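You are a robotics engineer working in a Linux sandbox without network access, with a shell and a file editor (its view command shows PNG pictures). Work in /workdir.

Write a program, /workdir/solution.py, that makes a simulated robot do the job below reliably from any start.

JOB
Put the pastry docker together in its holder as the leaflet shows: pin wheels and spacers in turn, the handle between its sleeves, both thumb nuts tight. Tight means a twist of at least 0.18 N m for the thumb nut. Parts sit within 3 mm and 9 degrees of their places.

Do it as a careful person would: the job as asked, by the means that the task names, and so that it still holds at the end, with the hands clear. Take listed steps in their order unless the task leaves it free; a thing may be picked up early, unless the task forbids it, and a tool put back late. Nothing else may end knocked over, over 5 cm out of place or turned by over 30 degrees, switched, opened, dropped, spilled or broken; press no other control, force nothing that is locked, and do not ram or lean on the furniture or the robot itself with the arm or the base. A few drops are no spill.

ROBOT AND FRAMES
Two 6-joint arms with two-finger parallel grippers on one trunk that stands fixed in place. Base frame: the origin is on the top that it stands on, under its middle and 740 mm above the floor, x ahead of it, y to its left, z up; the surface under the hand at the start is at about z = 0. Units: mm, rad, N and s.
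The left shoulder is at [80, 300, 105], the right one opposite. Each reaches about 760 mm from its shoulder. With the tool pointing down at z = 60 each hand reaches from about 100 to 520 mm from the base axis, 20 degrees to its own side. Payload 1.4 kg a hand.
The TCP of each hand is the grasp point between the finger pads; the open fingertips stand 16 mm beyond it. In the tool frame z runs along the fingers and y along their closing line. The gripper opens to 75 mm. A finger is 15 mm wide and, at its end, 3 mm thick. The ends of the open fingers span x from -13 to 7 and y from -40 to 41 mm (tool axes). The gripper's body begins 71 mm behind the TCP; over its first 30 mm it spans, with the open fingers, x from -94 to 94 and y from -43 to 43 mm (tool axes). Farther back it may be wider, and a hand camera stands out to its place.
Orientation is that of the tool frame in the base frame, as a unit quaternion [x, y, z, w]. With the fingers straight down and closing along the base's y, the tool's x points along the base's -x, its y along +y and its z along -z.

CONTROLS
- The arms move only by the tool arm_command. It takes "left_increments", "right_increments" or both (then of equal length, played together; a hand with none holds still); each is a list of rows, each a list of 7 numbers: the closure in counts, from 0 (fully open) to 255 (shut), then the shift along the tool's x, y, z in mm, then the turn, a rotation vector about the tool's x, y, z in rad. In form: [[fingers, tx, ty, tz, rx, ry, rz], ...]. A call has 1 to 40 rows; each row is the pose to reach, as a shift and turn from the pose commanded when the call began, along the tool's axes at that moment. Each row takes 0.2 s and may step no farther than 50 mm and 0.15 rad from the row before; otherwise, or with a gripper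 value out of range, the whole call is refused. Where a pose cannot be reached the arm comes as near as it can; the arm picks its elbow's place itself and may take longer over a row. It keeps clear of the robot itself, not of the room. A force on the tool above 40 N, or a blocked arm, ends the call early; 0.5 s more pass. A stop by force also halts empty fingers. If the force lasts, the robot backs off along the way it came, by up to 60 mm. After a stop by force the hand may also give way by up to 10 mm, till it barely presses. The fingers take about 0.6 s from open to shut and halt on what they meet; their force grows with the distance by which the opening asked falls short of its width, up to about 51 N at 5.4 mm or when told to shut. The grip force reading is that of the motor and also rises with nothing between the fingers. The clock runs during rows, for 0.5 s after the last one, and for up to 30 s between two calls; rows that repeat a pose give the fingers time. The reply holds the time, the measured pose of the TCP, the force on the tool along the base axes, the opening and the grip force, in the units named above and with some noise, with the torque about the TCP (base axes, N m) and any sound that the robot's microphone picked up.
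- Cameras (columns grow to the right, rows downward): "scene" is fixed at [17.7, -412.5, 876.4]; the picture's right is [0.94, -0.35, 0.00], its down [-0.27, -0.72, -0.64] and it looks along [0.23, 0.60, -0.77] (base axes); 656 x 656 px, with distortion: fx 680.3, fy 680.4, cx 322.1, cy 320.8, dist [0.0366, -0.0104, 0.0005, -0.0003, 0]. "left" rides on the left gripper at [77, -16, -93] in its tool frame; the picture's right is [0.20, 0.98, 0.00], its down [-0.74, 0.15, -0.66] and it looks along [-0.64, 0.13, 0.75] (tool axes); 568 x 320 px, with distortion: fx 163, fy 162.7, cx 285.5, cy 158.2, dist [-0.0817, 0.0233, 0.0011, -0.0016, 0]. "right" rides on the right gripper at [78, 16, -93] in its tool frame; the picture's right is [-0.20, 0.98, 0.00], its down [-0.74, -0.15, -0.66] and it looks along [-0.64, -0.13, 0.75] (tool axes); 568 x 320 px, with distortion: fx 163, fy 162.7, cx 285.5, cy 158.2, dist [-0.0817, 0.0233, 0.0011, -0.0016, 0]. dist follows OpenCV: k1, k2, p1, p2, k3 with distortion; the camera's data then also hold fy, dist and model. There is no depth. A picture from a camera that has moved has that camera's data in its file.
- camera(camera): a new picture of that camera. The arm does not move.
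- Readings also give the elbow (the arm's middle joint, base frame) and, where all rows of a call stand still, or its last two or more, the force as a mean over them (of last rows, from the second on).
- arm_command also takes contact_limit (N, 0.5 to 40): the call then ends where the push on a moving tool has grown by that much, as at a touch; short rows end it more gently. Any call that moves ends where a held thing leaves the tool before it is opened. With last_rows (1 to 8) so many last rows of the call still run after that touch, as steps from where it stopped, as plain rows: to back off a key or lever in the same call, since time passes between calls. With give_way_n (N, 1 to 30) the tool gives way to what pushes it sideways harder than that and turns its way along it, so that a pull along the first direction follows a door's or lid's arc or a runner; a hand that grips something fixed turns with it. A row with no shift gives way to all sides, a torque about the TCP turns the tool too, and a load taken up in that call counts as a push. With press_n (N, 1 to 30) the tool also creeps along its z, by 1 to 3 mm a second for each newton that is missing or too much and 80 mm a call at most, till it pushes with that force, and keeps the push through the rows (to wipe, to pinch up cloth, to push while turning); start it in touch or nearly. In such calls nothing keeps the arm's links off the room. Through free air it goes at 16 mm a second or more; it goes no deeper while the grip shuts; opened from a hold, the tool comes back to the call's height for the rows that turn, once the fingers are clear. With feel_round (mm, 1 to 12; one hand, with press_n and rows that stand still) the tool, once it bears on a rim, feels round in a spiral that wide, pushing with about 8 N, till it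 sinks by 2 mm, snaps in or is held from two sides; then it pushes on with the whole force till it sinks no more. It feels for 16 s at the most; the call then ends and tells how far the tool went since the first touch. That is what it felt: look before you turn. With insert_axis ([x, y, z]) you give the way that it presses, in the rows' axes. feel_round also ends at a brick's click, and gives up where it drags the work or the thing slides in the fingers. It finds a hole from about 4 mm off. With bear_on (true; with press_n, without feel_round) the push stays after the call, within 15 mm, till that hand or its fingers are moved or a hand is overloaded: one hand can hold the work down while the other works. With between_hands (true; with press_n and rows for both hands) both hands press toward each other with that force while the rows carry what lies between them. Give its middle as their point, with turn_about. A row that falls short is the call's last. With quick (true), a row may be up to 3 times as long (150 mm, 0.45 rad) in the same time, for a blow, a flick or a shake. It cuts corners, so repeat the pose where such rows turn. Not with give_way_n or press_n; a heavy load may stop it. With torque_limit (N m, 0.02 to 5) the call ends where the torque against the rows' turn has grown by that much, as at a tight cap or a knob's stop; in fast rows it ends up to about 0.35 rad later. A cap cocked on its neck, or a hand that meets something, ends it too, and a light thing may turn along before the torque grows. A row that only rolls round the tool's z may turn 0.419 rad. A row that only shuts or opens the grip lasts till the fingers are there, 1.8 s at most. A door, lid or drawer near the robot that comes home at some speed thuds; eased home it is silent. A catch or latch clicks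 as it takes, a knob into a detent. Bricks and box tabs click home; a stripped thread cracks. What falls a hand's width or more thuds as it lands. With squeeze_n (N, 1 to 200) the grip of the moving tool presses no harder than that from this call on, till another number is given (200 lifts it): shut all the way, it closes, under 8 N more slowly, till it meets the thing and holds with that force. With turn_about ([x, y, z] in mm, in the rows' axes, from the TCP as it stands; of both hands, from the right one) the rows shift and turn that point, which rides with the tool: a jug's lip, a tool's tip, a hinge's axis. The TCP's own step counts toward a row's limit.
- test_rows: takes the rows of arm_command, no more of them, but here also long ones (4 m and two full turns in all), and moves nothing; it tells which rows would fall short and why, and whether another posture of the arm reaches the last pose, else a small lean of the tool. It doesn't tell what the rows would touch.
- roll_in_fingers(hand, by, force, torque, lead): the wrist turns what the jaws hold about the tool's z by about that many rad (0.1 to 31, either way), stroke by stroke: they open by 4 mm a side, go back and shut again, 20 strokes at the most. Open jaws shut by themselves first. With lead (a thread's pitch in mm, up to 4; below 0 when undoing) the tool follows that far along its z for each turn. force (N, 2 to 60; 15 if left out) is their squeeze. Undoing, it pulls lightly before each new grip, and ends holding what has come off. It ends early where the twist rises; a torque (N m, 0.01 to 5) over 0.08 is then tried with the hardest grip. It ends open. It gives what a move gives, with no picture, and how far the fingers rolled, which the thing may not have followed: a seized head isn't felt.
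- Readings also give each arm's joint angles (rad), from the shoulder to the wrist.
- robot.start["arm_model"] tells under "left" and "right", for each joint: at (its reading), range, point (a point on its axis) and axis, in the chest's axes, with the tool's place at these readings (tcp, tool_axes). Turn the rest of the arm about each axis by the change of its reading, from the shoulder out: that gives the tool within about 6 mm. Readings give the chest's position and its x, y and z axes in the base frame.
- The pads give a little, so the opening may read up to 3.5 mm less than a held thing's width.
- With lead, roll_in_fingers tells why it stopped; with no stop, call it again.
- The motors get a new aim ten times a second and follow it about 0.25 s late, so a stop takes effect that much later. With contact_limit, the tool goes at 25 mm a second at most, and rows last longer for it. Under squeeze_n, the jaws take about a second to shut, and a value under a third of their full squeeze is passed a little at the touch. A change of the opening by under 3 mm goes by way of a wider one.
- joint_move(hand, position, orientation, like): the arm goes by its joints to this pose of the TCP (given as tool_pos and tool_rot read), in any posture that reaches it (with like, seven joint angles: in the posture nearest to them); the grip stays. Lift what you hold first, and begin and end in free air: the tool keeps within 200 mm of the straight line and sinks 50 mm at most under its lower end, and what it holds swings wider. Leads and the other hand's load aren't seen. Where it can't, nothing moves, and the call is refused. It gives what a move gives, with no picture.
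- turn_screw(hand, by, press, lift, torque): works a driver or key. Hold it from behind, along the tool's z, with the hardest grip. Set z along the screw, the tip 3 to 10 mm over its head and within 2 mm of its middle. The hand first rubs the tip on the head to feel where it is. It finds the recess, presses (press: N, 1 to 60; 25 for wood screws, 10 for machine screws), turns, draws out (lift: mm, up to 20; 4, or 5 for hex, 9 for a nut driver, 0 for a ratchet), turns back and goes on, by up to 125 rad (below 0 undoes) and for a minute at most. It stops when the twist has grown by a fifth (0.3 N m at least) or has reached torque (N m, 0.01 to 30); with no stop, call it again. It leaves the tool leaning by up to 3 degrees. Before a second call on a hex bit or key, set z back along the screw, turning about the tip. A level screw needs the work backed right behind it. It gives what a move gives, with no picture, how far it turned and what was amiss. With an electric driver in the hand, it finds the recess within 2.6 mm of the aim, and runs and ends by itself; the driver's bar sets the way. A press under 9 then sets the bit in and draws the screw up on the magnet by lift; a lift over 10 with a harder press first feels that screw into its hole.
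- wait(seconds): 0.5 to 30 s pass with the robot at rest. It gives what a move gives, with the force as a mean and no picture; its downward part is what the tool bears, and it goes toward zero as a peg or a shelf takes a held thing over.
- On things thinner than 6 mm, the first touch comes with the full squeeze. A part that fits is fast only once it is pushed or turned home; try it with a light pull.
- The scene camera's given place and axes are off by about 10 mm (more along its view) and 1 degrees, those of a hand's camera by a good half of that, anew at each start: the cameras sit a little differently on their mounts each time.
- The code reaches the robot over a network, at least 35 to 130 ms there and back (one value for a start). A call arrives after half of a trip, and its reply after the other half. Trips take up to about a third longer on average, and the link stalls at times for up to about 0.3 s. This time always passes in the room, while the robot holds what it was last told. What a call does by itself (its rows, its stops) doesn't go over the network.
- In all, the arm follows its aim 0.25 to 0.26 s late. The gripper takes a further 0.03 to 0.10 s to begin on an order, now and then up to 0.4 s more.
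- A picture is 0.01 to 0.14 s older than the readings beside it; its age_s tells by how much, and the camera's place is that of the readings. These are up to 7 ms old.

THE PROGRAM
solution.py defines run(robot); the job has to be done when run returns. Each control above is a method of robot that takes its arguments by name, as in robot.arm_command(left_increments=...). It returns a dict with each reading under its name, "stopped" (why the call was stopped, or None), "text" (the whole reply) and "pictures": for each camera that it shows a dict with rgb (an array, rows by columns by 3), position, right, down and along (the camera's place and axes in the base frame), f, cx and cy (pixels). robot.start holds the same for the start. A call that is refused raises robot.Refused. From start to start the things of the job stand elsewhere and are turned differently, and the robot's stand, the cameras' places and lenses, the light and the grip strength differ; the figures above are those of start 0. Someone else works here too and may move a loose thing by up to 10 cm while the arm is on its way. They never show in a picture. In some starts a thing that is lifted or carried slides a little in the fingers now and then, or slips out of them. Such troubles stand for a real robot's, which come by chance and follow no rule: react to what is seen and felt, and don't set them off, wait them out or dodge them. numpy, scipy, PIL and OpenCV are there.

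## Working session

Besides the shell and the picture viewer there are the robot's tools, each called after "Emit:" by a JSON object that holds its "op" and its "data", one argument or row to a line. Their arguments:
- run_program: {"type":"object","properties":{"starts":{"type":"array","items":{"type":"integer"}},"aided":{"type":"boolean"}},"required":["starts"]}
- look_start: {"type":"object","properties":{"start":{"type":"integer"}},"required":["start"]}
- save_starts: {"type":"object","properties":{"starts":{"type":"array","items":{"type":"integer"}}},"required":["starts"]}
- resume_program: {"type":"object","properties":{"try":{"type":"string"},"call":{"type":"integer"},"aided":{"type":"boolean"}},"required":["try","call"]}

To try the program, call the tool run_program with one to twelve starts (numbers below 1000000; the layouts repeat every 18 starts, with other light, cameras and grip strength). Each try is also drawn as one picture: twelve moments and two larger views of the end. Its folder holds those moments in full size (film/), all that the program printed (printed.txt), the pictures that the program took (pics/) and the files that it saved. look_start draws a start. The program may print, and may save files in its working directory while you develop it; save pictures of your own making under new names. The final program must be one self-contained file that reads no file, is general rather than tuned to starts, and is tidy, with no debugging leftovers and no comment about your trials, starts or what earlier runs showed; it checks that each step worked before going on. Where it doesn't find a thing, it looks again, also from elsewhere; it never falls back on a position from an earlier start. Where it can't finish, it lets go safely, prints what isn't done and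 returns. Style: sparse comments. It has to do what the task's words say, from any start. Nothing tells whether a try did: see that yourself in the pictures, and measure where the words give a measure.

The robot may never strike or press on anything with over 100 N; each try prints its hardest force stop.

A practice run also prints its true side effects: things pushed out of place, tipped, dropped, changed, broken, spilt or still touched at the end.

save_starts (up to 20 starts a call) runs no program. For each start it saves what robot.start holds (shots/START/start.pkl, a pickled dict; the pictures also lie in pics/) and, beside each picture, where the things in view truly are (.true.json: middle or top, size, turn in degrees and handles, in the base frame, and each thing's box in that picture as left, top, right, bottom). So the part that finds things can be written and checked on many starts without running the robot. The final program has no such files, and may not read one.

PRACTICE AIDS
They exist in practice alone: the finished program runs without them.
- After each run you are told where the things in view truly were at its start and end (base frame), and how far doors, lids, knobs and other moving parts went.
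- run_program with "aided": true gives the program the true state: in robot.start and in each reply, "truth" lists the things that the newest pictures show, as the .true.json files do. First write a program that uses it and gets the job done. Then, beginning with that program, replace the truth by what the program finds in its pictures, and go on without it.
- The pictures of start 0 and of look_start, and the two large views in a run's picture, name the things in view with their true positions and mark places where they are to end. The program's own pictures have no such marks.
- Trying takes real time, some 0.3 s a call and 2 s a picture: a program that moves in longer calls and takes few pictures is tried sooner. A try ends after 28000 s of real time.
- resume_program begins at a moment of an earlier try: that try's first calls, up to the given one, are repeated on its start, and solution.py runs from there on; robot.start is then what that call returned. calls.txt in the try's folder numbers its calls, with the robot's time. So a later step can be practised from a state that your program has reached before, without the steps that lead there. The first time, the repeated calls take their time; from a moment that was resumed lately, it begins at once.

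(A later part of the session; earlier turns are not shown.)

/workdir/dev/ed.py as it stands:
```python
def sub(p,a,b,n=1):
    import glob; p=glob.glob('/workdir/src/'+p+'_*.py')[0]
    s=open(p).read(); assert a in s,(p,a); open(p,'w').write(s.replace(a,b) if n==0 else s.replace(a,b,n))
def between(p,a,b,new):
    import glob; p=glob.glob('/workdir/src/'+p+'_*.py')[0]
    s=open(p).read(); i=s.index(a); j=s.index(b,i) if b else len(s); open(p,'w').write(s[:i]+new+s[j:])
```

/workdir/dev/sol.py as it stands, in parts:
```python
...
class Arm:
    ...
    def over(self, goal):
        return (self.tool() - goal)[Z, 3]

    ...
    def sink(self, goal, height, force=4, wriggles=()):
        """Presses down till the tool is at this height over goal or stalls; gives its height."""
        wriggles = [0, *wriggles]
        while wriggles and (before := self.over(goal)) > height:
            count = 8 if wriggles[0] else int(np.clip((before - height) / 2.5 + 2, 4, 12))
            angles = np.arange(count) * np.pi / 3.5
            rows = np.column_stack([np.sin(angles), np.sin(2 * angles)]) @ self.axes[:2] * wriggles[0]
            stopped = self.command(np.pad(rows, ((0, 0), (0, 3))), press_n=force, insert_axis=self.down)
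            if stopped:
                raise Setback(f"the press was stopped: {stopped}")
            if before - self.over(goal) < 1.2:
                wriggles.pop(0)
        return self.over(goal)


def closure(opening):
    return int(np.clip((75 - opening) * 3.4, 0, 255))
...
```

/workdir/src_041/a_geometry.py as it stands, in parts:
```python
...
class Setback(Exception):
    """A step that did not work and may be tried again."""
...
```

```bash
cd /workdir; cat > dev/show.sh <<'E'
#!/bin/bash
# show.sh RUN START: a short trace
grep -v "  look\|  swing\|  approach\|survey\|picked\|lowered\|enter \|RETEST" /workdir/runs/$1_start$2/trace.txt | sed 's/ < .*//; s/ n[0-9]* rz.*//; s/ [0-9]*s\] */] /; s/  */ /g; s/hand out of reach, approached as far as the arm can: row [0-9]* //' | awk '/NOTE/ && !/heard/ {if (n++ < 4) print; next} {print}' | cut -c1-${3:-100}
E
awk -F'[][ ]' '$2>=255 && $2<=372' runs/041_start1/trace.txt | grep -v "NOTE" | cut -c1-150; grep NOTE runs/041_start1/trace.txt | sed 's/^[^N]*//' | sed 's/[0-9]\+/N/g' | sort | uniq -c | cut -c1-330; grep "^\[125" runs/041_start1/trace.txt
```

```text
[259 413s]   picked w19.7
[263 422s]   look l[-56, -60, 67, -18, 73, -105] fix [ 1.4 -0.6  0.2] n10 load spacer 0.93 d[-1.7  0.2  1. ] [ 1.  0. -0.] w19.7
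[268 427s]   approach [0. 0.] [ 0.4 -0.5]
[269 427s]   sink 141.5 -> 141.7 (aim 116.0) (4,) [ 0.1 -0.3] n1 rz 182.1 F [ 3.5 -3.  -0.7] w19.7
[272 430s]   look l[-56, -61, 67, -17, 72, -106] fix [ 1.9 -0.6 -0.1] n10 load spacer 0.95 d[-0.5  0.1  0.7] [ 0.  0. -0.] w19.7
[277 434s]   approach [-2.5  0. ] [ 3.8 -2.8]
[278 435s]   sink 144.9 -> 144.9 (aim 116.0) (4,) [ 3.8 -2.8] n1 rz 186.0 F [ 6.8 -4.6 -2.6] w19.7
[281 437s]   look l[-57, -60, 66, -17, 72, -104] fix [ 0.5 -1.   0.3] n10 load spacer 0.93 d[-0.2  0.   0.3] [ 0.  0. -0.] w19.7
[286 442s]   approach [ 2.6 -1.1] [-0.2  0.4]
[288 444s]   sink 140.1 -> 131.8 (aim 116.0) (4,) [-0.2  0.5] n2 rz 173.1 F [0.1 2.  0.9] w19.7
[292 447s]   sink 131.8 -> 131.8 (aim 116.0) (5, (1.2, 2, 3)) [-0.2  0.5] n4 rz 173.1 F [0.4 2.5 1.2] w19.7
[295 450s]   look l[-52, -65, 67, -20, 70, -117] fix [ 0.3 -0.6  0.2] n7 load spacer 0.95 d[-0.2  0.1  0.3] [ 0.  0. -0.] w19.7
[300 454s]   approach [-0.4  2.1] [ 1.9 -2. ]
[301 455s]   sink 142.2 -> 142.2 (aim 116.0) (4,) [ 1.9 -2. ] n1 rz 185.0 F [ 5.9 -3.7 -4.5] w19.7
[304 457s]   look l[-56, -61, 66, -17, 71, -106] fix [ 0.2 -1.7  0.7] n10 load spacer 0.96 d[-0.1  0.   0.2] [ 0.  0. -0.] w19.7
[309 462s]   approach [-3.  -1.9] [ 4.4 -3.1]
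[310 462s]   sink 145.8 -> 145.8 (aim 116.0) (4,) [ 4.4 -3.1] n1 rz 189.8 F [10.4 -3.2 -3.5] w19.7
[313 465s]   look l[-57, -59, 65, -17, 71, -102] fix [ 0.3 -2.   1. ] n10 load spacer 0.93 d[-0.   0.   0.1] [ 0.  0. -0.] w19.7
[318 469s]   approach [5.5 0.5] [-2.3  0.4]
[320 471s]   sink 139.2 -> 130.6 (aim 116.0) (4,) [-2.2  0.7] n2 rz 172.6 F [ 1.5 -1.4  0.7] w19.7
[324 475s]   sink 130.6 -> 130.6 (aim 116.0) (5, (1.2, 2, 3)) [-2.2  0.7] n4 rz 172.6 F [-1.   0.2 -0.2] w19.7
[327 477s]   look l[-52, -65, 66, -18, 70, -117] fix [ 3.4 -0.9 -1.3] n7 load spacer 0.97 d[-0.1 -0.   0.1] [0. 0. 0.] w19.7
[328 478s] SETBACK the hand did not get to its place < settle<approach<insert<fit_part<advance<mount<experiment<run<run<<modu
[331 481s] SETBACK the arm fell short < travel<go<line_up<insert<fit_part<advance<mount<experiment<run<run<<mo
[332 482s] set_down spacer [260.  444.   10.8]
[334 489s] SETBACK arm_command was refused: row 1 steps farther than a row can; nothing moved < call<call<command<_c<follow<travel<go<line_up<set_down
[338 499s]   look l[81, -67, 66, -18, -65, 113] fix [ 0.9 -0.4 -0.4] n11 load spacer 0.95 d[-0.1 -0.   0. ] [-0.  0.  0.] w19.7 frame [-0.2 -0.  -0. ]
[339 502s] SETBACK the arm fell short < travel<go<line_up<insert<fit_part<advance<mount<experiment<run<run<<mo
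[344 507s]   look l[80, -67, 63, -20, -63, 116] fix [ 0.3 -0.4  0.2] n10 load spacer 0.95 d[-0. -0. -0.] [-0. -0.  0.] w19.7 frame [ 0.1 -0.6 -0. ] [ 
[347 510s]   look l[80, -68, 64, -19, -65, 114] fix [-0.2 -0.5  0.4] n11 load spacer 0.97 d[-0.  -0.   0.1] [ 0. -0.  0.] w19.7 frame [ 0.7 -0.6  0. ]
[350 512s]   look l[80, -68, 64, -19, -65, 114] fix [-0.4 -0.7  0.5] n11 load spacer 0.96 d[-0.  -0.   0.1] [0. 0. 0.] w19.7 frame [ 0.8 -0.6 -0. ] [ 
[353 514s]   look l[80, -68, 64, -19, -65, 114] fix [-0.5 -0.4  0.5] n11 load spacer 0.97 d[-0.  0.  0.] [-0. -0.  0.] w19.7 frame [ 0.8 -0.8 -0. ] [ 
[356 516s]   look l[80, -68, 64, -19, -65, 114] fix [-0.4 -0.5  0.5] n11 load spacer 0.96 d[-0. -0.  0.] [0. 0. 0.] w19.7 frame [ 1.  -0.7 -0. ] [ 0.7
[356 516s] SETBACK the spacer could not be lined up < line_up<insert<fit_part<advance<mount<experiment<run<run<<module><_run
[358 518s] set_down spacer [260.  444.   10.8]
[359 524s] SETBACK the arm fell short < travel<go<line_up<set_down<empty_hands<mount<experiment<run<run<<modul
[361 529s] SETBACK arm_command was refused: row 1 steps farther than a row can; nothing moved < call<call<command<_c<follow<travel<go<line_up<insert<f
[366 534s]   look l[80, -68, 66, -19, -66, 115] fix [-0.3 -0.2  0.3] n10 load spacer 0.95 d[ 0.  0. -0.] [-0.  0. -0.] w19.7
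[371 538s]   approach [0. 0.] [1.2 0.9]
[372 539s]   sink 152.4 -> 152.4 (aim 116.0) (4,) [1.2 0.9] n1 rz 179.2 F [ 1.5 -0.7  0.2] w19.7
      1 NOTE heard: thud
      2 NOTE left hand out of reach, approached as far as the arm can: row N (row N: joint N at its end (N is at the shoulder); short by N.N mm and N.N rad)
      7 NOTE left hand out of reach, approached as far as the arm can: row N (row N: the arm can't take that pose from this posture; short by N.N mm and N.N rad)
    106 NOTE left hand out of reach, approached as far as the arm can: row N (row N: the arm would meet the robot's body; short by N.N mm and N.N rad)
[125 185s] SETBACK no free way < route<travel<go<park<hand_over<pick<pick<fetch<advance<mount<experimen
[125 185s]   picked w9.5
```

```bash
cd /workdir; for s in 3 5; do echo "== $s"; dev/show.sh 041 $s 90 | grep -v "=== step\|refind .* True"; done; grep -c "out of reach" runs/038_start*/trace.txt runs/041_start*/trace.txt | cut -c6- | tr '\n' ' '
```

```text
== 3
[81] pick frame [ 433. -254.6 24. ] right tilt 40
[96] sink 17.8 -> 13.2 (aim 0.5) (6,) [3.9 1.2]
[105] sink 17.7 -> -1.3 (aim 0.5) (6,) [1.2 2. ]
[109] confirm frame 0.75
[109] pick spacer [396.4 444.1 6. ] left tilt 24
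[125] DROP spacer 8 [393.5 442.8 81.2]
[127] SETBACK let go
[130] SEARCH spacer [393.6 442. 80.3]
[136] FOUND True spacer [351.3 452.6 6. ] [0. 0. 1.] 0.71
[136] pick spacer [351.3 452.6 6. ] left tilt 24
[158] sink 141.6 -> 114.7 (aim 116.0) (4,) [ 0.9 -1.2]
[163] confirm spacer 0.80
[163] pick sleeve [486.6 -7.6 24. ] left tilt 32
[175] DROP sleeve -30 [481.3 -3.2 95.2]
[177] SETBACK let go
[180] SEARCH sleeve [481.5 -3. 95.5]
[187] FOUND True sleeve [501. 102.3 11.3] [-0. -1. 0.] 0.87
[187] pick sleeve [501. 102.3 11.3] left tilt 35
[208] sink 141.9 -> 107.8 (aim 116.0) (4,) [0.4 1.2]
[213] confirm sleeve 0.65
[213] pick plate [417.1 100.5 15.5] left tilt 24
[227] DROP plate 8 [415.2 104. 91.3]
[229] SETBACK let go
[232] SEARCH plate [415.4 104.9 91. ]
[239] FOUND True plate [419. 95.3 15.5] [-0. -0. 1.] 1.00
[239] pick plate [419. 95.3 15.5] left tilt 24
[262] sink 19.9 -> 15.5 (aim 0.5) (4,) [-0.4 0.8]
[272] sink 18.2 -> 16.3 (aim 0.5) (4,) [-0.7 -0.7]
[281] sink 17.2 -> 16.0 (aim 0.5) (4,) [-0.2 0. ]
[291] sink 20.1 -> 16.2 (aim 0.5) (4,) [-0.8 1.6]
[301] sink 20.1 -> 16.5 (aim 0.5) (4,) [ 0. -0.5]
[308] sink 18.9 -> 16.3 (aim 0.5) (4,) [ 0.8 -0.5]
[318] sink 19.1 -> 16.3 (aim 0.5) (4,) [-1.2 0.3]
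[328] sink 19.8 -> 15.8 (aim 0.5) (4,) [-0.7 1.5]
[338] sink 18.4 -> -0.3 (aim 0.5) (4,) [-0.5 0. ]
[342] confirm plate 0.82
[342] pick nut [440.8 -61. 7. ] left tilt 24
[355] DROP nut -30 [438. -58.7 85.5]
[357] SETBACK let go
[360] SEARCH nut [438.7 -59.5 86.9]
[366] FOUND True nut [ 495.1 -104.5 7. ] [0. 0. 1.] 0.77
[366] pick nut [ 495.1 -104.5 7. ] right tilt 32
[391] sink 14.0 -> 9.2 (aim 3.0) (3,) [-0.8 1.2]
[400] sink 13.9 -> 9.2 (aim 10.0) (3,) [0.2 0.7]
[412] confirm nut 0.72
[412] screw
[606] SETBACK the nut turns without taking
[608] pick nut [277.1 93.2 161. ] right tilt 92
[620] set_down nut [170. 97. 12.4]
[630] sink 63.3 -> -0.2 (aim -1.0) (3,) [-1.3 2.6]
[632] pick nut [168.7 92.3 12.4] left tilt 20
[637] SETBACK the nut lies otherwise than it seemed
[638] pick nut [169.8 91.4 12.4] left tilt 19
== 5
[100] pick frame [408.8 78.6 24. ] right tilt 33
[113] hold_out [260. 40. 55.]
[116] pick frame [259. 39.8 106.9] left tilt 26
[138] sink 18.4 -> -0.0 (aim 0.5) (6,) [ 0.8 -0.1]
[142] confirm frame 0.76
[142] pick spacer [ 70.8 691.1 6. ] left tilt 24
[151] DROP spacer 8 [ 71.5 688.3 82.3]
[153] SETBACK let go
[156] SEARCH spacer [ 71.7 688.9 83. ]
[162] FOUND True spacer [ 81.7 659.3 6. ] [ 0. -0. 1.] 0.86
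[162] pick spacer [ 81.7 659.3 6. ] left tilt 24
[181] sink 140.7 -> 115.2 (aim 116.0) (4,) [-0.1 1. ]
[186] confirm spacer 0.86
[186] pick sleeve [429.7 195.9 24. ] left tilt 24
[200] DROP sleeve 8 [426.8 196.3 97.4]
[202] SETBACK let go
[205] SEARCH sleeve [426.9 196.7 97.4]
[212] FOUND True sleeve [395. 205.3 11.3] [ 0. -1. -0.] 0.99
[212] pick sleeve [395. 205.3 11.3] left tilt 32
[233] sink 141.2 -> 102.9 (aim 116.0) (4,) [ 0.2 -0.4]
[238] confirm sleeve 0.82
[238] pick plate [392.7 378.7 15.5] left tilt 20
[252] DROP plate 30 [390. 376.4 90.3]
[254] SETBACK let go
[257] SEARCH plate [390.6 375.5 90.6]
[263] FOUND True plate [388. 388.4 15.5] [-0. 0. 1.] 0.93
[263] pick plate [388. 388.4 15.5] left tilt 13
[274] SETBACK the plate was missed
[276] pick plate [387.5 388.6 15.5] left tilt 13
[279] refind plate False 0.30 [0. 0. 0.]
[279] SETBACK the plate is gone from its place
[280] SEARCH plate [387.8 388.8 15.5]
[286] FOUND True plate [423.1 396.7 15.5] [-0. -0. 1.] 0.80
[286] pick plate [423.1 396.7 15.5] left tilt 20
[310] sink 19.2 -> 0.9 (aim 0.5) (4,) [ 1.4 -1. ]
[314] confirm plate 0.84
[314] pick nut [263.5 174.3 7. ] left tilt 24
[327] DROP nut 30 [262.2 175.5 86.6]
[329] SETBACK let go
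[332] SEARCH nut [261.3 176.2 85.9]
[338] FOUND True nut [206. 203.1 7. ] [ 0. -0. 1.] 0.83
[338] pick nut [206. 203.1 7. ] left tilt 16
[357] sink 14.2 -> 10.2 (aim 3.0) (3,) [-0.2 -0.4]
[367] sink 13.9 -> 7.9 (aim 10.0) (3,) [-0.3 0.1]
[372] confirm nut 0.46
[372] screw
[513] SETBACK the nut turns without taking
[515] pick nut [272.9 400.6 161. ] left tilt 64
[525] set_down nut [350. 457. 12.4]
[531] sink 64.2 -> -1.1 (aim -1.0) (3,) [-0.7 1.3]
[533] pick nut [354.7 451.6 12.4] left tilt 24
[551] sink 13.7 -> 10.8 (aim 3.0) (3,) [0.4 3.6]
[560] sink 13.5 -> 6.1 (aim 10.0) (3,) [-0.9 0.4]
[565] confirm nut 0.90
[565] screw
038_start57/trace.txt:0 038_start58/trace.txt:0 038_start63/trace.txt:0 038_start64/trace.txt:1 038_start65/trace.txt:0 038_start66/trace.txt:0 038_start70/trace.txt:0 038_start72/trace.txt:0 038_start73/trace.txt:2 038_start74/trace.txt:3 038_start75/trace.txt:0 038_start79/trace.txt:0 041_start1/trace.txt:115 041_start10/trace.txt:1 041_start12/trace.txt:0 041_start13/trace.txt:0 041_start15/trace.txt:0 041_start16/trace.txt:0 041_start2/trace.txt:0 041_start3/trace.txt:0 041_start5/trace.txt:0 041_start7/trace.txt:0 041_start8/trace.txt:0 041_start9/trace.txt:0 
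```

```bash
cd /workdir; for s in 8 15 12 13; do echo "== $s"; dev/show.sh 041 $s 90 | grep -v "=== step\|refind .* True\|let go\|SEARCH\|confirm"; done | tail -115; grep -h -B1 -A1 "out of reach" runs/038_start*/trace.txt runs/041_start10/trace.txt | sed 's/hand out of reach, approached as far as the arm can//' | cut -c1-150
```

```text
[142] pick spacer [475.7 348.7 6. ] left tilt 24
[155] DROP spacer 8 [471.4 346.1 81.7]
[238] FOUND True spacer [452.6 339.9 6. ] [-0. 0. 1.] 0.60
[238] pick spacer [452.6 339.9 6. ] left tilt 24
[242] SETBACK the spacer lies otherwise than it seemed
[243] pick spacer [447. 337.5 11. ] left tilt 2
[264] sink 141.4 -> 105.5 (aim 116.0) (4,) [1.1 0. ]
[272] pick sleeve [409.1 -38.6 24. ] left tilt 24
[283] DROP sleeve 8 [405.3 -36.1 98.2]
[294] FOUND True sleeve [432.8 45. 11.3] [ 0. -1. -0.] 0.84
[294] pick sleeve [432.8 45. 11.3] right tilt 20
[319] sink 140.5 -> 109.0 (aim 116.0) (4,) [0.9 0.3]
[327] pick plate [345. -29. 15.5] left tilt 24
[340] DROP plate 20 [345.4 -27. 89.8]
[372] FOUND True plate [342.7 14.9 15.5] [-0. -0. 1.] 0.62
[372] pick plate [342.7 14.9 15.5] left tilt 24
[397] sink 19.0 -> 14.5 (aim 0.5) (4,) [-0.6 0.3]
[407] sink 19.1 -> 14.7 (aim 0.5) (4,) [-0.6 -0.2]
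[417] sink 19.2 -> -0.6 (aim 0.5) (4,) [-0.2 -0.8]
[421] pick nut [ 313.5 -230.2 7. ] right tilt 32
[435] DROP nut 30 [ 308.9 -232. 84.5]
[446] FOUND True nut [ 441.6 -141.8 7. ] [ 0. -0. 1.] 0.71
[446] pick nut [ 441.6 -141.8 7. ] right tilt 32
[457] SETBACK the nut was missed
[459] pick nut [ 441.6 -142.5 7. ] right tilt 32
[471] SETBACK the nut was missed
[473] pick nut [ 441.9 -142.8 7. ] right tilt 32
[476] refind nut False 0.71 [0. 0. 0.]
[476] SETBACK the nut is gone from its place
[504] FOUND True nut [ 241.4 -250.5 7. ] [ 0. -0. 1.] 0.90
[504] pick nut [ 241.4 -250.5 7. ] left tilt 32
[525] sink 14.0 -> 10.0 (aim 3.0) (3,) [0.4 0.9]
[534] sink 13.6 -> 10.0 (aim 10.0) (3,) [1.3 0.8]
[539] screw
== 15
[81] pick frame [ 411.4 -165. 24. ] right tilt 26
[93] hold_out [260. -30. 55.]
[96] pick frame [264.4 -28.5 116.4] left tilt 28
[121] sink 18.9 -> -0.2 (aim 0.5) (6,) [0.1 0. ]
[125] pick spacer [429.5 329.4 6. ] left tilt 24
[136] DROP spacer -30 [424.9 329.3 82.8]
[155] FOUND True spacer [496.6 326.2 11. ] [ 0. -1. -0.] 0.57
[155] pick spacer [496.6 326.2 11. ] left tilt 35
[158] SETBACK the spacer lies otherwise than it seemed
[159] pick spacer [496.9 326.4 11. ] left tilt 35
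[180] sink 140.2 -> 115.6 (aim 116.0) (4,) [ 0.4 -0.4]
[185] pick sleeve [437.3 90.3 24. ] left tilt 24
[200] DROP sleeve 8 [434.1 92.6 97.5]
[212] FOUND True sleeve [409.9 108.1 11.3] [-0. -1. 0.] 0.99
[212] pick sleeve [409.9 108.1 11.3] right tilt 15
[234] sink 141.8 -> 120.8 (aim 116.0) (4,) [1.1 2.1]
[239] sink 120.8 -> 118.4 (aim 116.0) (5, (1.2, 2, 3)) [3.1 0.7]
[241] NOTE heard: thud
[247] pick plate [440.4 210.1 15.5] left tilt 24
[260] DROP plate 8 [438.1 206.5 92.6]
[272] FOUND True plate [438.8 226.3 15.5] [-0. -0. 1.] 0.70
[272] pick plate [438.8 226.3 15.5] left tilt 20
[293] sink 19.1 -> 17.3 (aim 0.5) (4,) [ 1.6 -0.4]
[302] sink 19.0 -> 17.1 (aim 0.5) (4,) [ 3.2 -0.5]
[310] sink 19.1 -> 0.5 (aim 0.5) (4,) [0.3 0.3]
[314] pick nut [345.4 81.7 7. ] left tilt 24
[326] DROP nut 30 [343.7 83.5 86.1]
[338] FOUND True nut [259.7 89.7 7. ] [0. 0. 1.] 0.70
[338] pick nut [259.7 89.7 7. ] right tilt 40
[353] SETBACK the nut is held awkwardly
[355] set_down nut [350. 90. 0.]
[361] sink 62.8 -> -1.3 (aim -1.0) (3,) [ 1.1 -1.3]
[363] pick nut [351.1 89.4 7. ] left tilt 24
[387] sink 14.3 -> 8.3 (aim 3.0) (3,) [-0.1 0.5]
[396] sink 14.5 -> 9.3 (aim 10.0) (3,) [0.2 1. ]
[401] screw
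[509] screwed 6.21
== 12
[81] pick frame [ 440.8 -321.4 24. ] right tilt 33
[104] sink 17.6 -> 12.4 (aim 0.5) (6,) [ 3.3 -0.7]
[114] sink 18.4 -> -1.6 (aim 0.5) (6,) [3. 2.]
[118] pick spacer [148.2 53.8 6. ] right tilt 24
[138] sink 141.3 -> 112.9 (aim 116.0) (4,) [0.6 1. ]
[143] pick sleeve [376.2 -43.7 24. ] right tilt 24
[163] sink 142.4 -> 115.4 (aim 116.0) (4,) [-0.1 1.1]
[168] pick plate [368.2 38.4 15.5] right tilt 24
[186] sink 19.2 -> 14.7 (aim 0.5) (4,) [-0. 0.2]
[192] sink 18.8 -> -0.4 (aim 0.5) (4,) [0.8 1.1]
[196] pick nut [448.3 -85.7 7. ] left tilt 32
[217] sink 12.9 -> 8.9 (aim 3.0) (3,) [ 1. -0.4]
[222] sink 13.8 -> 9.3 (aim 10.0) (3,) [-0.3 0.2]
[226] SETBACK the nut slipped out
[260] FOUND False plate [277.8 -25.7 151.5] [0. 0. 1.] 0.83
[260] screw
[371] screwed 6.08
== 13
[81] pick frame [ 451. -340.5 24. ] right tilt 40
[103] sink 18.9 -> 12.7 (aim 0.5) (6,) [ 0.4 -1.9]
[113] sink 18.9 -> 13.9 (aim 0.5) (6,) [4.3 0.4]
[121] sink 18.1 -> 14.3 (aim 0.5) (6,) [4.5 0.4]
[131] sink 18.1 -> 13.5 (aim 0.5) (6,) [ 4.5 -0. ]
[140] sink 19.0 -> -0.1 (aim 0.5) (6,) [ 2.7 -0.3]
[144] pick spacer [ 440.5 -190.1 6. ] right tilt 24
[167] sink 141.3 -> 112.5 (aim 116.0) (4,) [0.4 0.8]
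[172] pick sleeve [447.9 -0.1 24. ] right tilt 24
[192] sink 141.2 -> 112.4 (aim 116.0) (4,) [ 0.1 -0.3]
[197] pick plate [376.4 41.5 15.5] right tilt 24
[220] sink 19.5 -> 15.7 (aim 0.5) (4,) [0.2 0.3]
[230] sink 18.8 -> 16.0 (aim 0.5) (4,) [-0.4 1.1]
[240] sink 19.7 -> 16.4 (aim 0.5) (4,) [0.4 0.5]
[249] sink 18.8 -> 17.7 (aim 0.5) (4,) [-0.3 0.4]
[259] sink 19.1 -> 17.0 (aim 0.5) (4,) [0.3 0.2]
[268] sink 19.1 -> 16.1 (aim 0.5) (4,) [0.8 0.1]
[277] sink 18.8 -> 16.2 (aim 0.5) (4,) [-0.2 0.5]
[284] sink 19.4 -> 0.3 (aim 0.5) (4,) [ 0.4 -0.1]
[288] pick nut [ 386.1 -220. 7. ] right tilt 32
[311] sink 14.6 -> 10.8 (aim 3.0) (3,) [-0. 0.6]
[321] sink 13.6 -> 9.8 (aim 10.0) (3,) [-0.7 0.6]
[326] screw
[435] screwed 6.17
[827 1248s]   swing -53/-53 dz -0.4 rz 175.7 T 0.53 w24.3 
[828 1249s] NOTE right : row 1 (row 1: the arm can't take that pose from this posture; short by 0.0 mm and 0.07 rad)
[829 1250s]   screwed 6.26
--
[296 486s]   sink 101.7 -> 69.7 (aim 76.0) (4,) [ 1.1 -0.5] n2 rz 142.3 F [0.8 1.9 2.5] w19.4
[297 488s] NOTE left : row 4 (row 4: the arm would meet the robot's body; short by 3.0 mm and 0.0 rad)
[297 488s]   lowered [ 0.9  0.9 40.8]
--
[346 549s]   sink 75.8 -> 45.4 (aim 50.0) (4,) [ 0.8 -0.1] n2 rz 143.9 F [0.9 1.6 2.1] w19.9
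[347 551s] NOTE left : row 4 (row 4: the arm would meet the robot's body; short by 6.0 mm and 0.0 rad)
[347 551s]   lowered [ 0.4  0.7 15.5]
--
[419 676s] SETBACK the wheel was missed < pick<fetch<advance<mount<work<run<run<run<<module><_run_code<_run_modu
[421 678s] NOTE left : row 1 (row 1: the arm would meet the robot's body; short by 3.0 mm and 0.0 rad)
[421 678s] pick wheel [144.8 241.8   7. ] left tilt 16
[422 680s] NOTE left : row 1 (row 1: the arm would meet the robot's body; short by 32.0 mm and 0.017 rad)
[422 680s] SETBACK the arm fell short < travel<go<pick<fetch<advance<mount<work<run<run<run<<module><_run_code
[423 680s] NOTE left : row 1 (row 1: the arm would meet the robot's body; short by 16.0 mm and 0.0 rad)
[423 680s] pick wheel [144.8 241.8   7. ] left tilt 6
--
[457 639s]   swing -32/-33 dz 0.4 rz 175.9 T 0.47 w24.0 
[458 641s] NOTE right : row 1 (row 1: the arm can't take that pose from this posture; short by 0.0 mm and 0.07 rad)
[459 642s]   screwed 6.20
```

```bash
cd /workdir/dev; python3 - <<'E'
from ed import *
sub('b', '''            if before - self.over(goal) < 1.2:
                wriggles.pop(0)
''', '''            if before - self.over(goal) < 1.2:
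                wriggles.pop(0)
                if "out of reach" in self.link.reply["text"]:
                    self.failures.append(self.posture)
                    raise Setback("the arm is in its own way")
''')
E
cd ..; cat src/a_geometry.py src/c_view.py
```

```text
"""Puts the pastry docker together in its holder. Lengths are in mm, poses are 4x4 matrices."""
import contextlib
import copy
import functools
import itertools

import cv2
import numpy as np
from scipy.linalg import block_diag
from scipy.spatial import ConvexHull
from scipy.spatial.transform import Rotation

X, Y, Z = range(3)
DEG = np.pi / 180
DOWN = np.diag([-1.0, 1, -1, 1])
inv = np.linalg.inv
norm = np.linalg.norm


class Setback(Exception):
    """A step that did not work and may be tried again."""


# Geometry

def shift(x=0.0, y=0.0, z=0.0):
    offset = np.stack(np.broadcast_arrays(x, y, z), -1)
    pose = np.zeros(offset.shape[:-1] + (4, 4)) + np.eye(4)
    pose[..., :3, 3] = offset
    return pose


def spin(axis, angle):
    pose = np.zeros(np.shape(angle) + (4, 4)) + np.eye(4)
    i, j = (axis + 1) % 3, (axis + 2) % 3
    pose[..., i, i] = pose[..., j, j] = np.cos(angle)
    pose[..., j, i] = np.sin(angle)
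    pose[..., i, j] = -pose[..., j, i]
    return pose


def twist(motion):
    motion = np.asarray(motion, float)
    pose = shift(*motion.T[:3])
    pose[..., :3, :3] = Rotation.from_rotvec(motion[..., 3:]).as_matrix()
    return pose


def untwist(pose):
    turn = Rotation.from_matrix(pose[..., :3, :3]).as_rotvec()
    return np.concatenate([pose[..., :3, 3], turn], -1)


def apply(pose, points):
    points = np.asarray(points, float)
    origin = pose[..., :3, 3] if points.ndim == 1 else pose[..., None, :3, 3]
    return points @ np.swapaxes(pose[..., :3, :3], -1, -2) + origin


def adjoint(pose):
    turn = pose[:3, :3]
    return np.block([[turn, np.cross(pose[:3, 3], turn.T).T], [np.zeros((3, 3)), turn]])


def heading(pose):
    return np.arctan2(pose[1, 0], pose[0, 0])


def apart(one, other):
    return norm(one[:2, 3] - other[:2, 3])


def grid(*axes):
    return np.array(list(itertools.product(*axes)), float).T


def block(x, y, top, radius=0.0, length=0.0, width=0.0, yaw=0.0, slope=0.0):
    """An obstacle on the table: a rectangle grown by radius that leans along its length by slope."""
    return [x, y, top, radius, length / 2, width / 2, yaw, slope]


def block_round(points, radius=0.0):
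    (x, y), (length, width), angle = cv2.minAreaRect(points[:, :2].astype(np.float32))
    return block(x, y, points[:, Z].max() + radius, radius, length, width, angle * DEG)


def clearance(balls, radii, blocks):
    """The least gap between each set of balls and the blocks."""
    gap = np.full(balls.shape[:-1], 60, np.float32)
    bx, by, bz = np.moveaxis(balls.astype(np.float32), -1, 0)
    ceiling = bz - radii - 60
    for x, y, top, radius, length, width, yaw, slope in blocks:
        near = ceiling < top
        dx, dy, z = bx[near] - x, by[near] - y, bz[near]
        along = np.abs(dx * np.cos(yaw) + dy * np.sin(yaw) - slope * z) - length
        across = np.abs(dy * np.cos(yaw) - dx * np.sin(yaw)) - width
        side = np.hypot(np.maximum(along, 0), np.maximum(across, 0))
        side += np.minimum(np.maximum(along, across), 0) - radius
        distance = np.hypot(np.maximum(side, 0), np.maximum(z - top, 0))
        distance += np.minimum(np.maximum(side, z - top), 0)
        gap[near] = np.minimum(gap[near], distance - np.broadcast_to(radii, near.shape)[near])
    return gap.min(-1)


# Pictures

BLUE, BLACK, RED, PALE = range(4)
FINGERTIP = np.array([4.3, 1.66, 15.7])


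def hand_bodies(opening):
    """The corners of the two fingers and of the palm, in the tool frame."""
    finger = np.array([[4, 0, 16.5], [4, 3.5, 16.5], [7.5, 0, 10], [7.5, 4.5, 10], [7.5, 0, -58],
                       [7.5, 26, -58], [-85, 0, -58], [-85, 32, -58]]) + [0, opening / 2, 0]
    return finger, finger * [1, -1, 1], grid([-94, 8], [-80, -30, 30, 80], [-62, -130]).T


class View:
    """A hand camera's picture, with the posture it was taken in and what was seen in it."""

    def __init__(self, arm, picture):
        self.arm, self.opening = arm, arm.opening
        self.posture = arm.chain.solve(camera_pose(picture) @ inv(arm.drawn_mount))
        self.pose = arm.camera(self.posture)[0]
        self.slack = np.zeros(6)
        self.sightings = {}
        self.focal = np.array([picture["f"], picture.get("fy", picture["f"])])
        self.centre = np.array([picture["cx"], picture["cy"]])
        self.distortion = np.array(picture["dist"], float)
        self.rgb = picture["rgb"]
        self.size = np.array(self.rgb.shape[1::-1])
        self.cover_hand()
        pixels, seen = self.locate(grid(range(120, 460, 10), range(-400, 400, 10), [0]).T)
        colours = self.sample(self.rgb, pixels[None])[0][seen]
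        colours = colours if len(colours) > 30 else self.rgb[:60].reshape(-1, 3)
        self.wood = np.median(colours, 0).astype(np.float32)

    def image(self):
        return cv2.GaussianBlur(self.rgb.astype(np.float32), (0, 0), 0.6)

    def without(self, bodies):
        """Which pixels are clear of these convex bodies, given in the camera's frame."""
        hidden = np.pad(np.zeros(self.size[::-1] - 2, np.uint8), 1, constant_values=1)
        for body in bodies:
            pixels = self.project(body[body[:, Z] > 1]).clip(-2000, 2000).round().astype(np.int32)
            if len(pixels) > 2:
                cv2.fillConvexPoly(hidden, cv2.convexHull(pixels), 1)
        return cv2.dilate(hidden, np.ones((7, 7))) == 0

    def cover_hand(self, load=()):
        back = inv(self.arm.mount)
        self.clear = self.without([apply(back, body) for body in [*hand_bodies(self.opening), *load]])

    def project(self, points):
        """Pixels of points given in the camera's frame."""
        depth = np.maximum(points[..., Z], 1e-3)
        x, y = np.clip(points[..., X] / depth, -4, 4), np.clip(points[..., Y] / depth, -4, 4)
        k1, k2, p1, p2, k3 = self.distortion.tolist()
        r2 = x * x + y * y
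        gain = 1 + r2 * (k1 + r2 * (k2 + r2 * k3)) + 2 * (p1 * y + p2 * x)
        return np.stack([x * gain + p2 * r2, y * gain + p1 * r2], -1) * self.focal + self.centre

    def shows(self, pixels):
        column, row = np.moveaxis(np.clip(pixels.round(), 0, self.size - 1).astype(int), -1, 0)
        return self.clear[row, column]

    def locate(self, points):
        points = apply(inv(self.pose), points)
        pixels = self.project(points)
        return pixels, self.shows(pixels) & (points[..., Z] > 10)

    def ground(self, pixels, height):
        lens = np.column_stack([np.diag([*self.focal, 0])[:, :2], [*self.centre, 1]])
        flat = cv2.undistortPointsIter(np.reshape(pixels, (-1, 1, 2)).astype(float), lens,
                                       self.distortion, None, None, (3, 40, 1e-6))[:, 0]
        rays = np.column_stack([flat, np.ones(len(flat))]) @ self.pose[:3, :3].T
        return self.pose[:3, 3] + rays * (height - self.pose[Z, 3]) / np.minimum(rays[:, Z:], -0.01)

    def residuals(self, points, sighting):
        """How far camera-frame points lie from their seen edges, and what motion changes that."""
        pixels = self.project(points + np.vstack([np.zeros(3), 0.01 * np.eye(3)])[:, None])
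        slopes = ((pixels[1:] - pixels[0]) * sighting[:, 5:7]).sum(-1).T / 0.01
        misses = ((sighting[:, 3:5] - pixels[0]) * sighting[:, 5:7]).sum(1)
        return misses, np.hstack([slopes, np.cross(points, slopes)])

    @staticmethod
    def sample(image, pixels, method=cv2.INTER_LINEAR):
        return cv2.remap(image, pixels.astype(np.float32), None, method, None, cv2.BORDER_REPLICATE)

    def field(self):
        """Edge strength, 0 to 1, as a complex number with twice the angle of the edge's normal."""
        image = np.log(self.image + 20)
        slope = (cv2.Sobel(image, -1, 1, 0) + 1j * cv2.Sobel(image, -1, 0, 1)) / 8
        field = (slope * slope).sum(2).astype(np.complex64)
        field /= np.abs(field) + 0.008
        return cv2.GaussianBlur(field.real, (0, 0), 0.7) + 1j * cv2.GaussianBlur(field.imag, (0, 0), 0.7)

    def outline(self, thing, others=()):
        """Points of the thing's edges that this picture would show, their pixels and normals."""
        place = inv(self.pose) @ thing.pose
        edges = thing.shape.visible(inv(place)[:3, 3])
        eye = self.pose[:3, 3]
        for other in others:
            if other is not thing and other.may_hide(thing, eye):
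                back = inv(other.pose)
                points = apply(back @ thing.pose, edges[:, :3])
                edges = edges[~other.shape.hides(points, apply(back, eye))]
        points = apply(place, edges[:, :3])
        pixels = self.project(points)
        tangents = self.project(apply(place, edges[:, :3] + 0.05 * edges[:, 3:6])) - pixels
        normals = tangents[:, ::-1] * [1, -1] / (norm(tangents, axis=1, keepdims=True) + 1e-9)
        shown = np.flatnonzero(self.shows(pixels) & (points[:, Z] > 15))
        travelled = np.cumsum(np.minimum(norm(tangents[shown], axis=1) * edges[shown, 13] * 20, 3))
        pitch = max(1.5, travelled.max(initial=0) / 160)
        shown = shown[np.diff(travelled // pitch, prepend=0) > 0]
        return np.hstack([edges[shown, :3], pixels[shown], normals[shown]])

    def agreement(self, outline, poses):
        """How well the outline, moved to each pose, lies on edges of the picture."""
        points = apply((inv(self.pose) @ poses).astype(np.float32), outline[:, :3])
        column, row = np.moveaxis(np.clip(self.project(points) + 0.5, 0, self.size - 1).astype(int), -1, 0)
        return (self.field[row, column] * (outline[:, 5] - 1j * outline[:, 6]) ** 2).real.sum(1)

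    def sighting(self, outline, radius):
        """The outline moved onto the picture's edges within this radius, with a weight for each."""
        offsets = np.arange(-2 * radius - 2, 2 * radius + 2.1, 0.5)
        across = outline[:, None, 3:5] + offsets[:, None] * outline[:, None, 5:7]
        profile = self.sample(self.image, across, cv2.INTER_CUBIC)
        slope = norm(profile[:, 2:] - profile[:, :-2], axis=2)
        before, here, after = slope[:, :-2], slope[:, 1:-1], slope[:, 2:]
        peak = (here >= before) & (here > after) & (here > 7)
        places = offsets[2:-2] + peak * (before - after) / np.minimum(before - 2 * here + after, -1e-6) / 4
        scores = peak * np.minimum(here, 60) ** 0.7 * np.exp(-(places / radius) ** 2)
        best = np.arange(len(outline)), scores.argmax(1)
        weights = np.sqrt(peak[best] * np.minimum(here[best] / 25, 1))
        pixels = outline[:, 3:5] + places[best][:, None] * outline[:, 5:7]
        return np.column_stack([outline[:, :3], pixels, outline[:, 5:7], weights])

    def tones(self):
        """How blue, black, red and pale each pixel is beside the wood of the table, 0 to 1."""
        red, green, blue = np.moveaxis(np.log((self.image + 10) / (self.wood + 10)), -1, 0)
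        cool = blue - red
        unshaded = np.maximum((cool - 0.05) / 0.2, (-1 - red) / 0.3)
        tones = [np.minimum((cool - 0.8) / 0.3, (-0.2 - red) / 0.3),
                 np.min([(-0.65 - red) / 0.4, (1.15 - cool) / 0.2, unshaded], 0),
                 (red - green - 0.35) / 0.3,
                 np.minimum((cool - 0.15) / 0.2, (red + 0.8) / 0.3)]
        return np.clip(np.stack(tones, -1), 0, 1)

    def blobs(self):
        """Tone and middle pixel of each small thing that lies whole and near in the picture."""
        tones, blobs = self.tones(), []
        tones[..., PALE] *= cv2.dilate(tones[..., BLUE], np.ones((7, 7))) < 0.3
        for tone, least, most in ((BLUE, 150, 1000), (BLACK, 250, 2600), (RED, 1500, 5000),
                                  (PALE, 900, 3000)):
            patch = (tones[..., tone] > 0.5).astype(np.uint8)
            for rim in cv2.findContours(patch, cv2.RETR_EXTERNAL, cv2.CHAIN_APPROX_NONE)[0]:
                if len(rim) < 14 or not self.shows(rim).all():
                    continue
                spots = self.ground(rim, 10)
                reach = norm(spots.mean(0) - self.pose[:3, 3])
                area = cv2.contourArea(spots[:, :2].astype(np.float32))
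                if least < area < most and reach < 2.1 * self.pose[Z, 3] and spots[:, X].max() < 500:
                    moments = cv2.moments(rim)
                    blobs.append((tone, np.array([moments["m10"], moments["m01"]]) / moments["m00"]))
        return blobs


def point_sighting(point, pixel, spread):
    """Rows of (point on the thing, pixel, normal of the edge, weight) for one seen point."""
    return np.array([[*point, *pixel, *normal, 1 / spread] for normal in np.eye(2)])


def fingertips(views):
    """A sighting of both fingertips from pictures that share their opening."""
    view = views[0]
    light = np.percentile([each.image[..., 0] / each.wood[0] for each in views], 75, axis=0)
    back, rows = inv(view.arm.mount), []
    for side in (-1, 1):
        tip = (FINGERTIP + [0, view.opening / 2, 0]) * [1, side, 1]
        guess, behind = view.project(apply(back, [tip, tip - [0, 0, 5]]))
        ahead = (guess - behind) / norm(guess - behind)
        aside = np.array([-ahead[1], ahead[0]])
        along, across = np.mgrid[-45:36:0.25, -24:24:0.25]
        window = guess + along[..., None] * ahead + across[..., None] * aside
        patch = view.sample(light.astype(np.float32), window, cv2.INTER_CUBIC)
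        level = (np.percentile(patch, 3) + np.median(patch[-60:])) / 2
        labels = cv2.connectedComponents((patch < level).astype(np.uint8))[1]
        inside = labels == np.bincount(labels[:, 56:-56].ravel(), minlength=2)[1:].argmax() + 1
        end = along[inside].max(initial=-45)
        if -35 < end < 35:
            pixel = guess + end * ahead + across[inside & (along > end - 2)].mean() * aside
            rows.append(point_sighting(tip, pixel, 0.5))
    return np.vstack(rows + [np.zeros((0, 8))])
```

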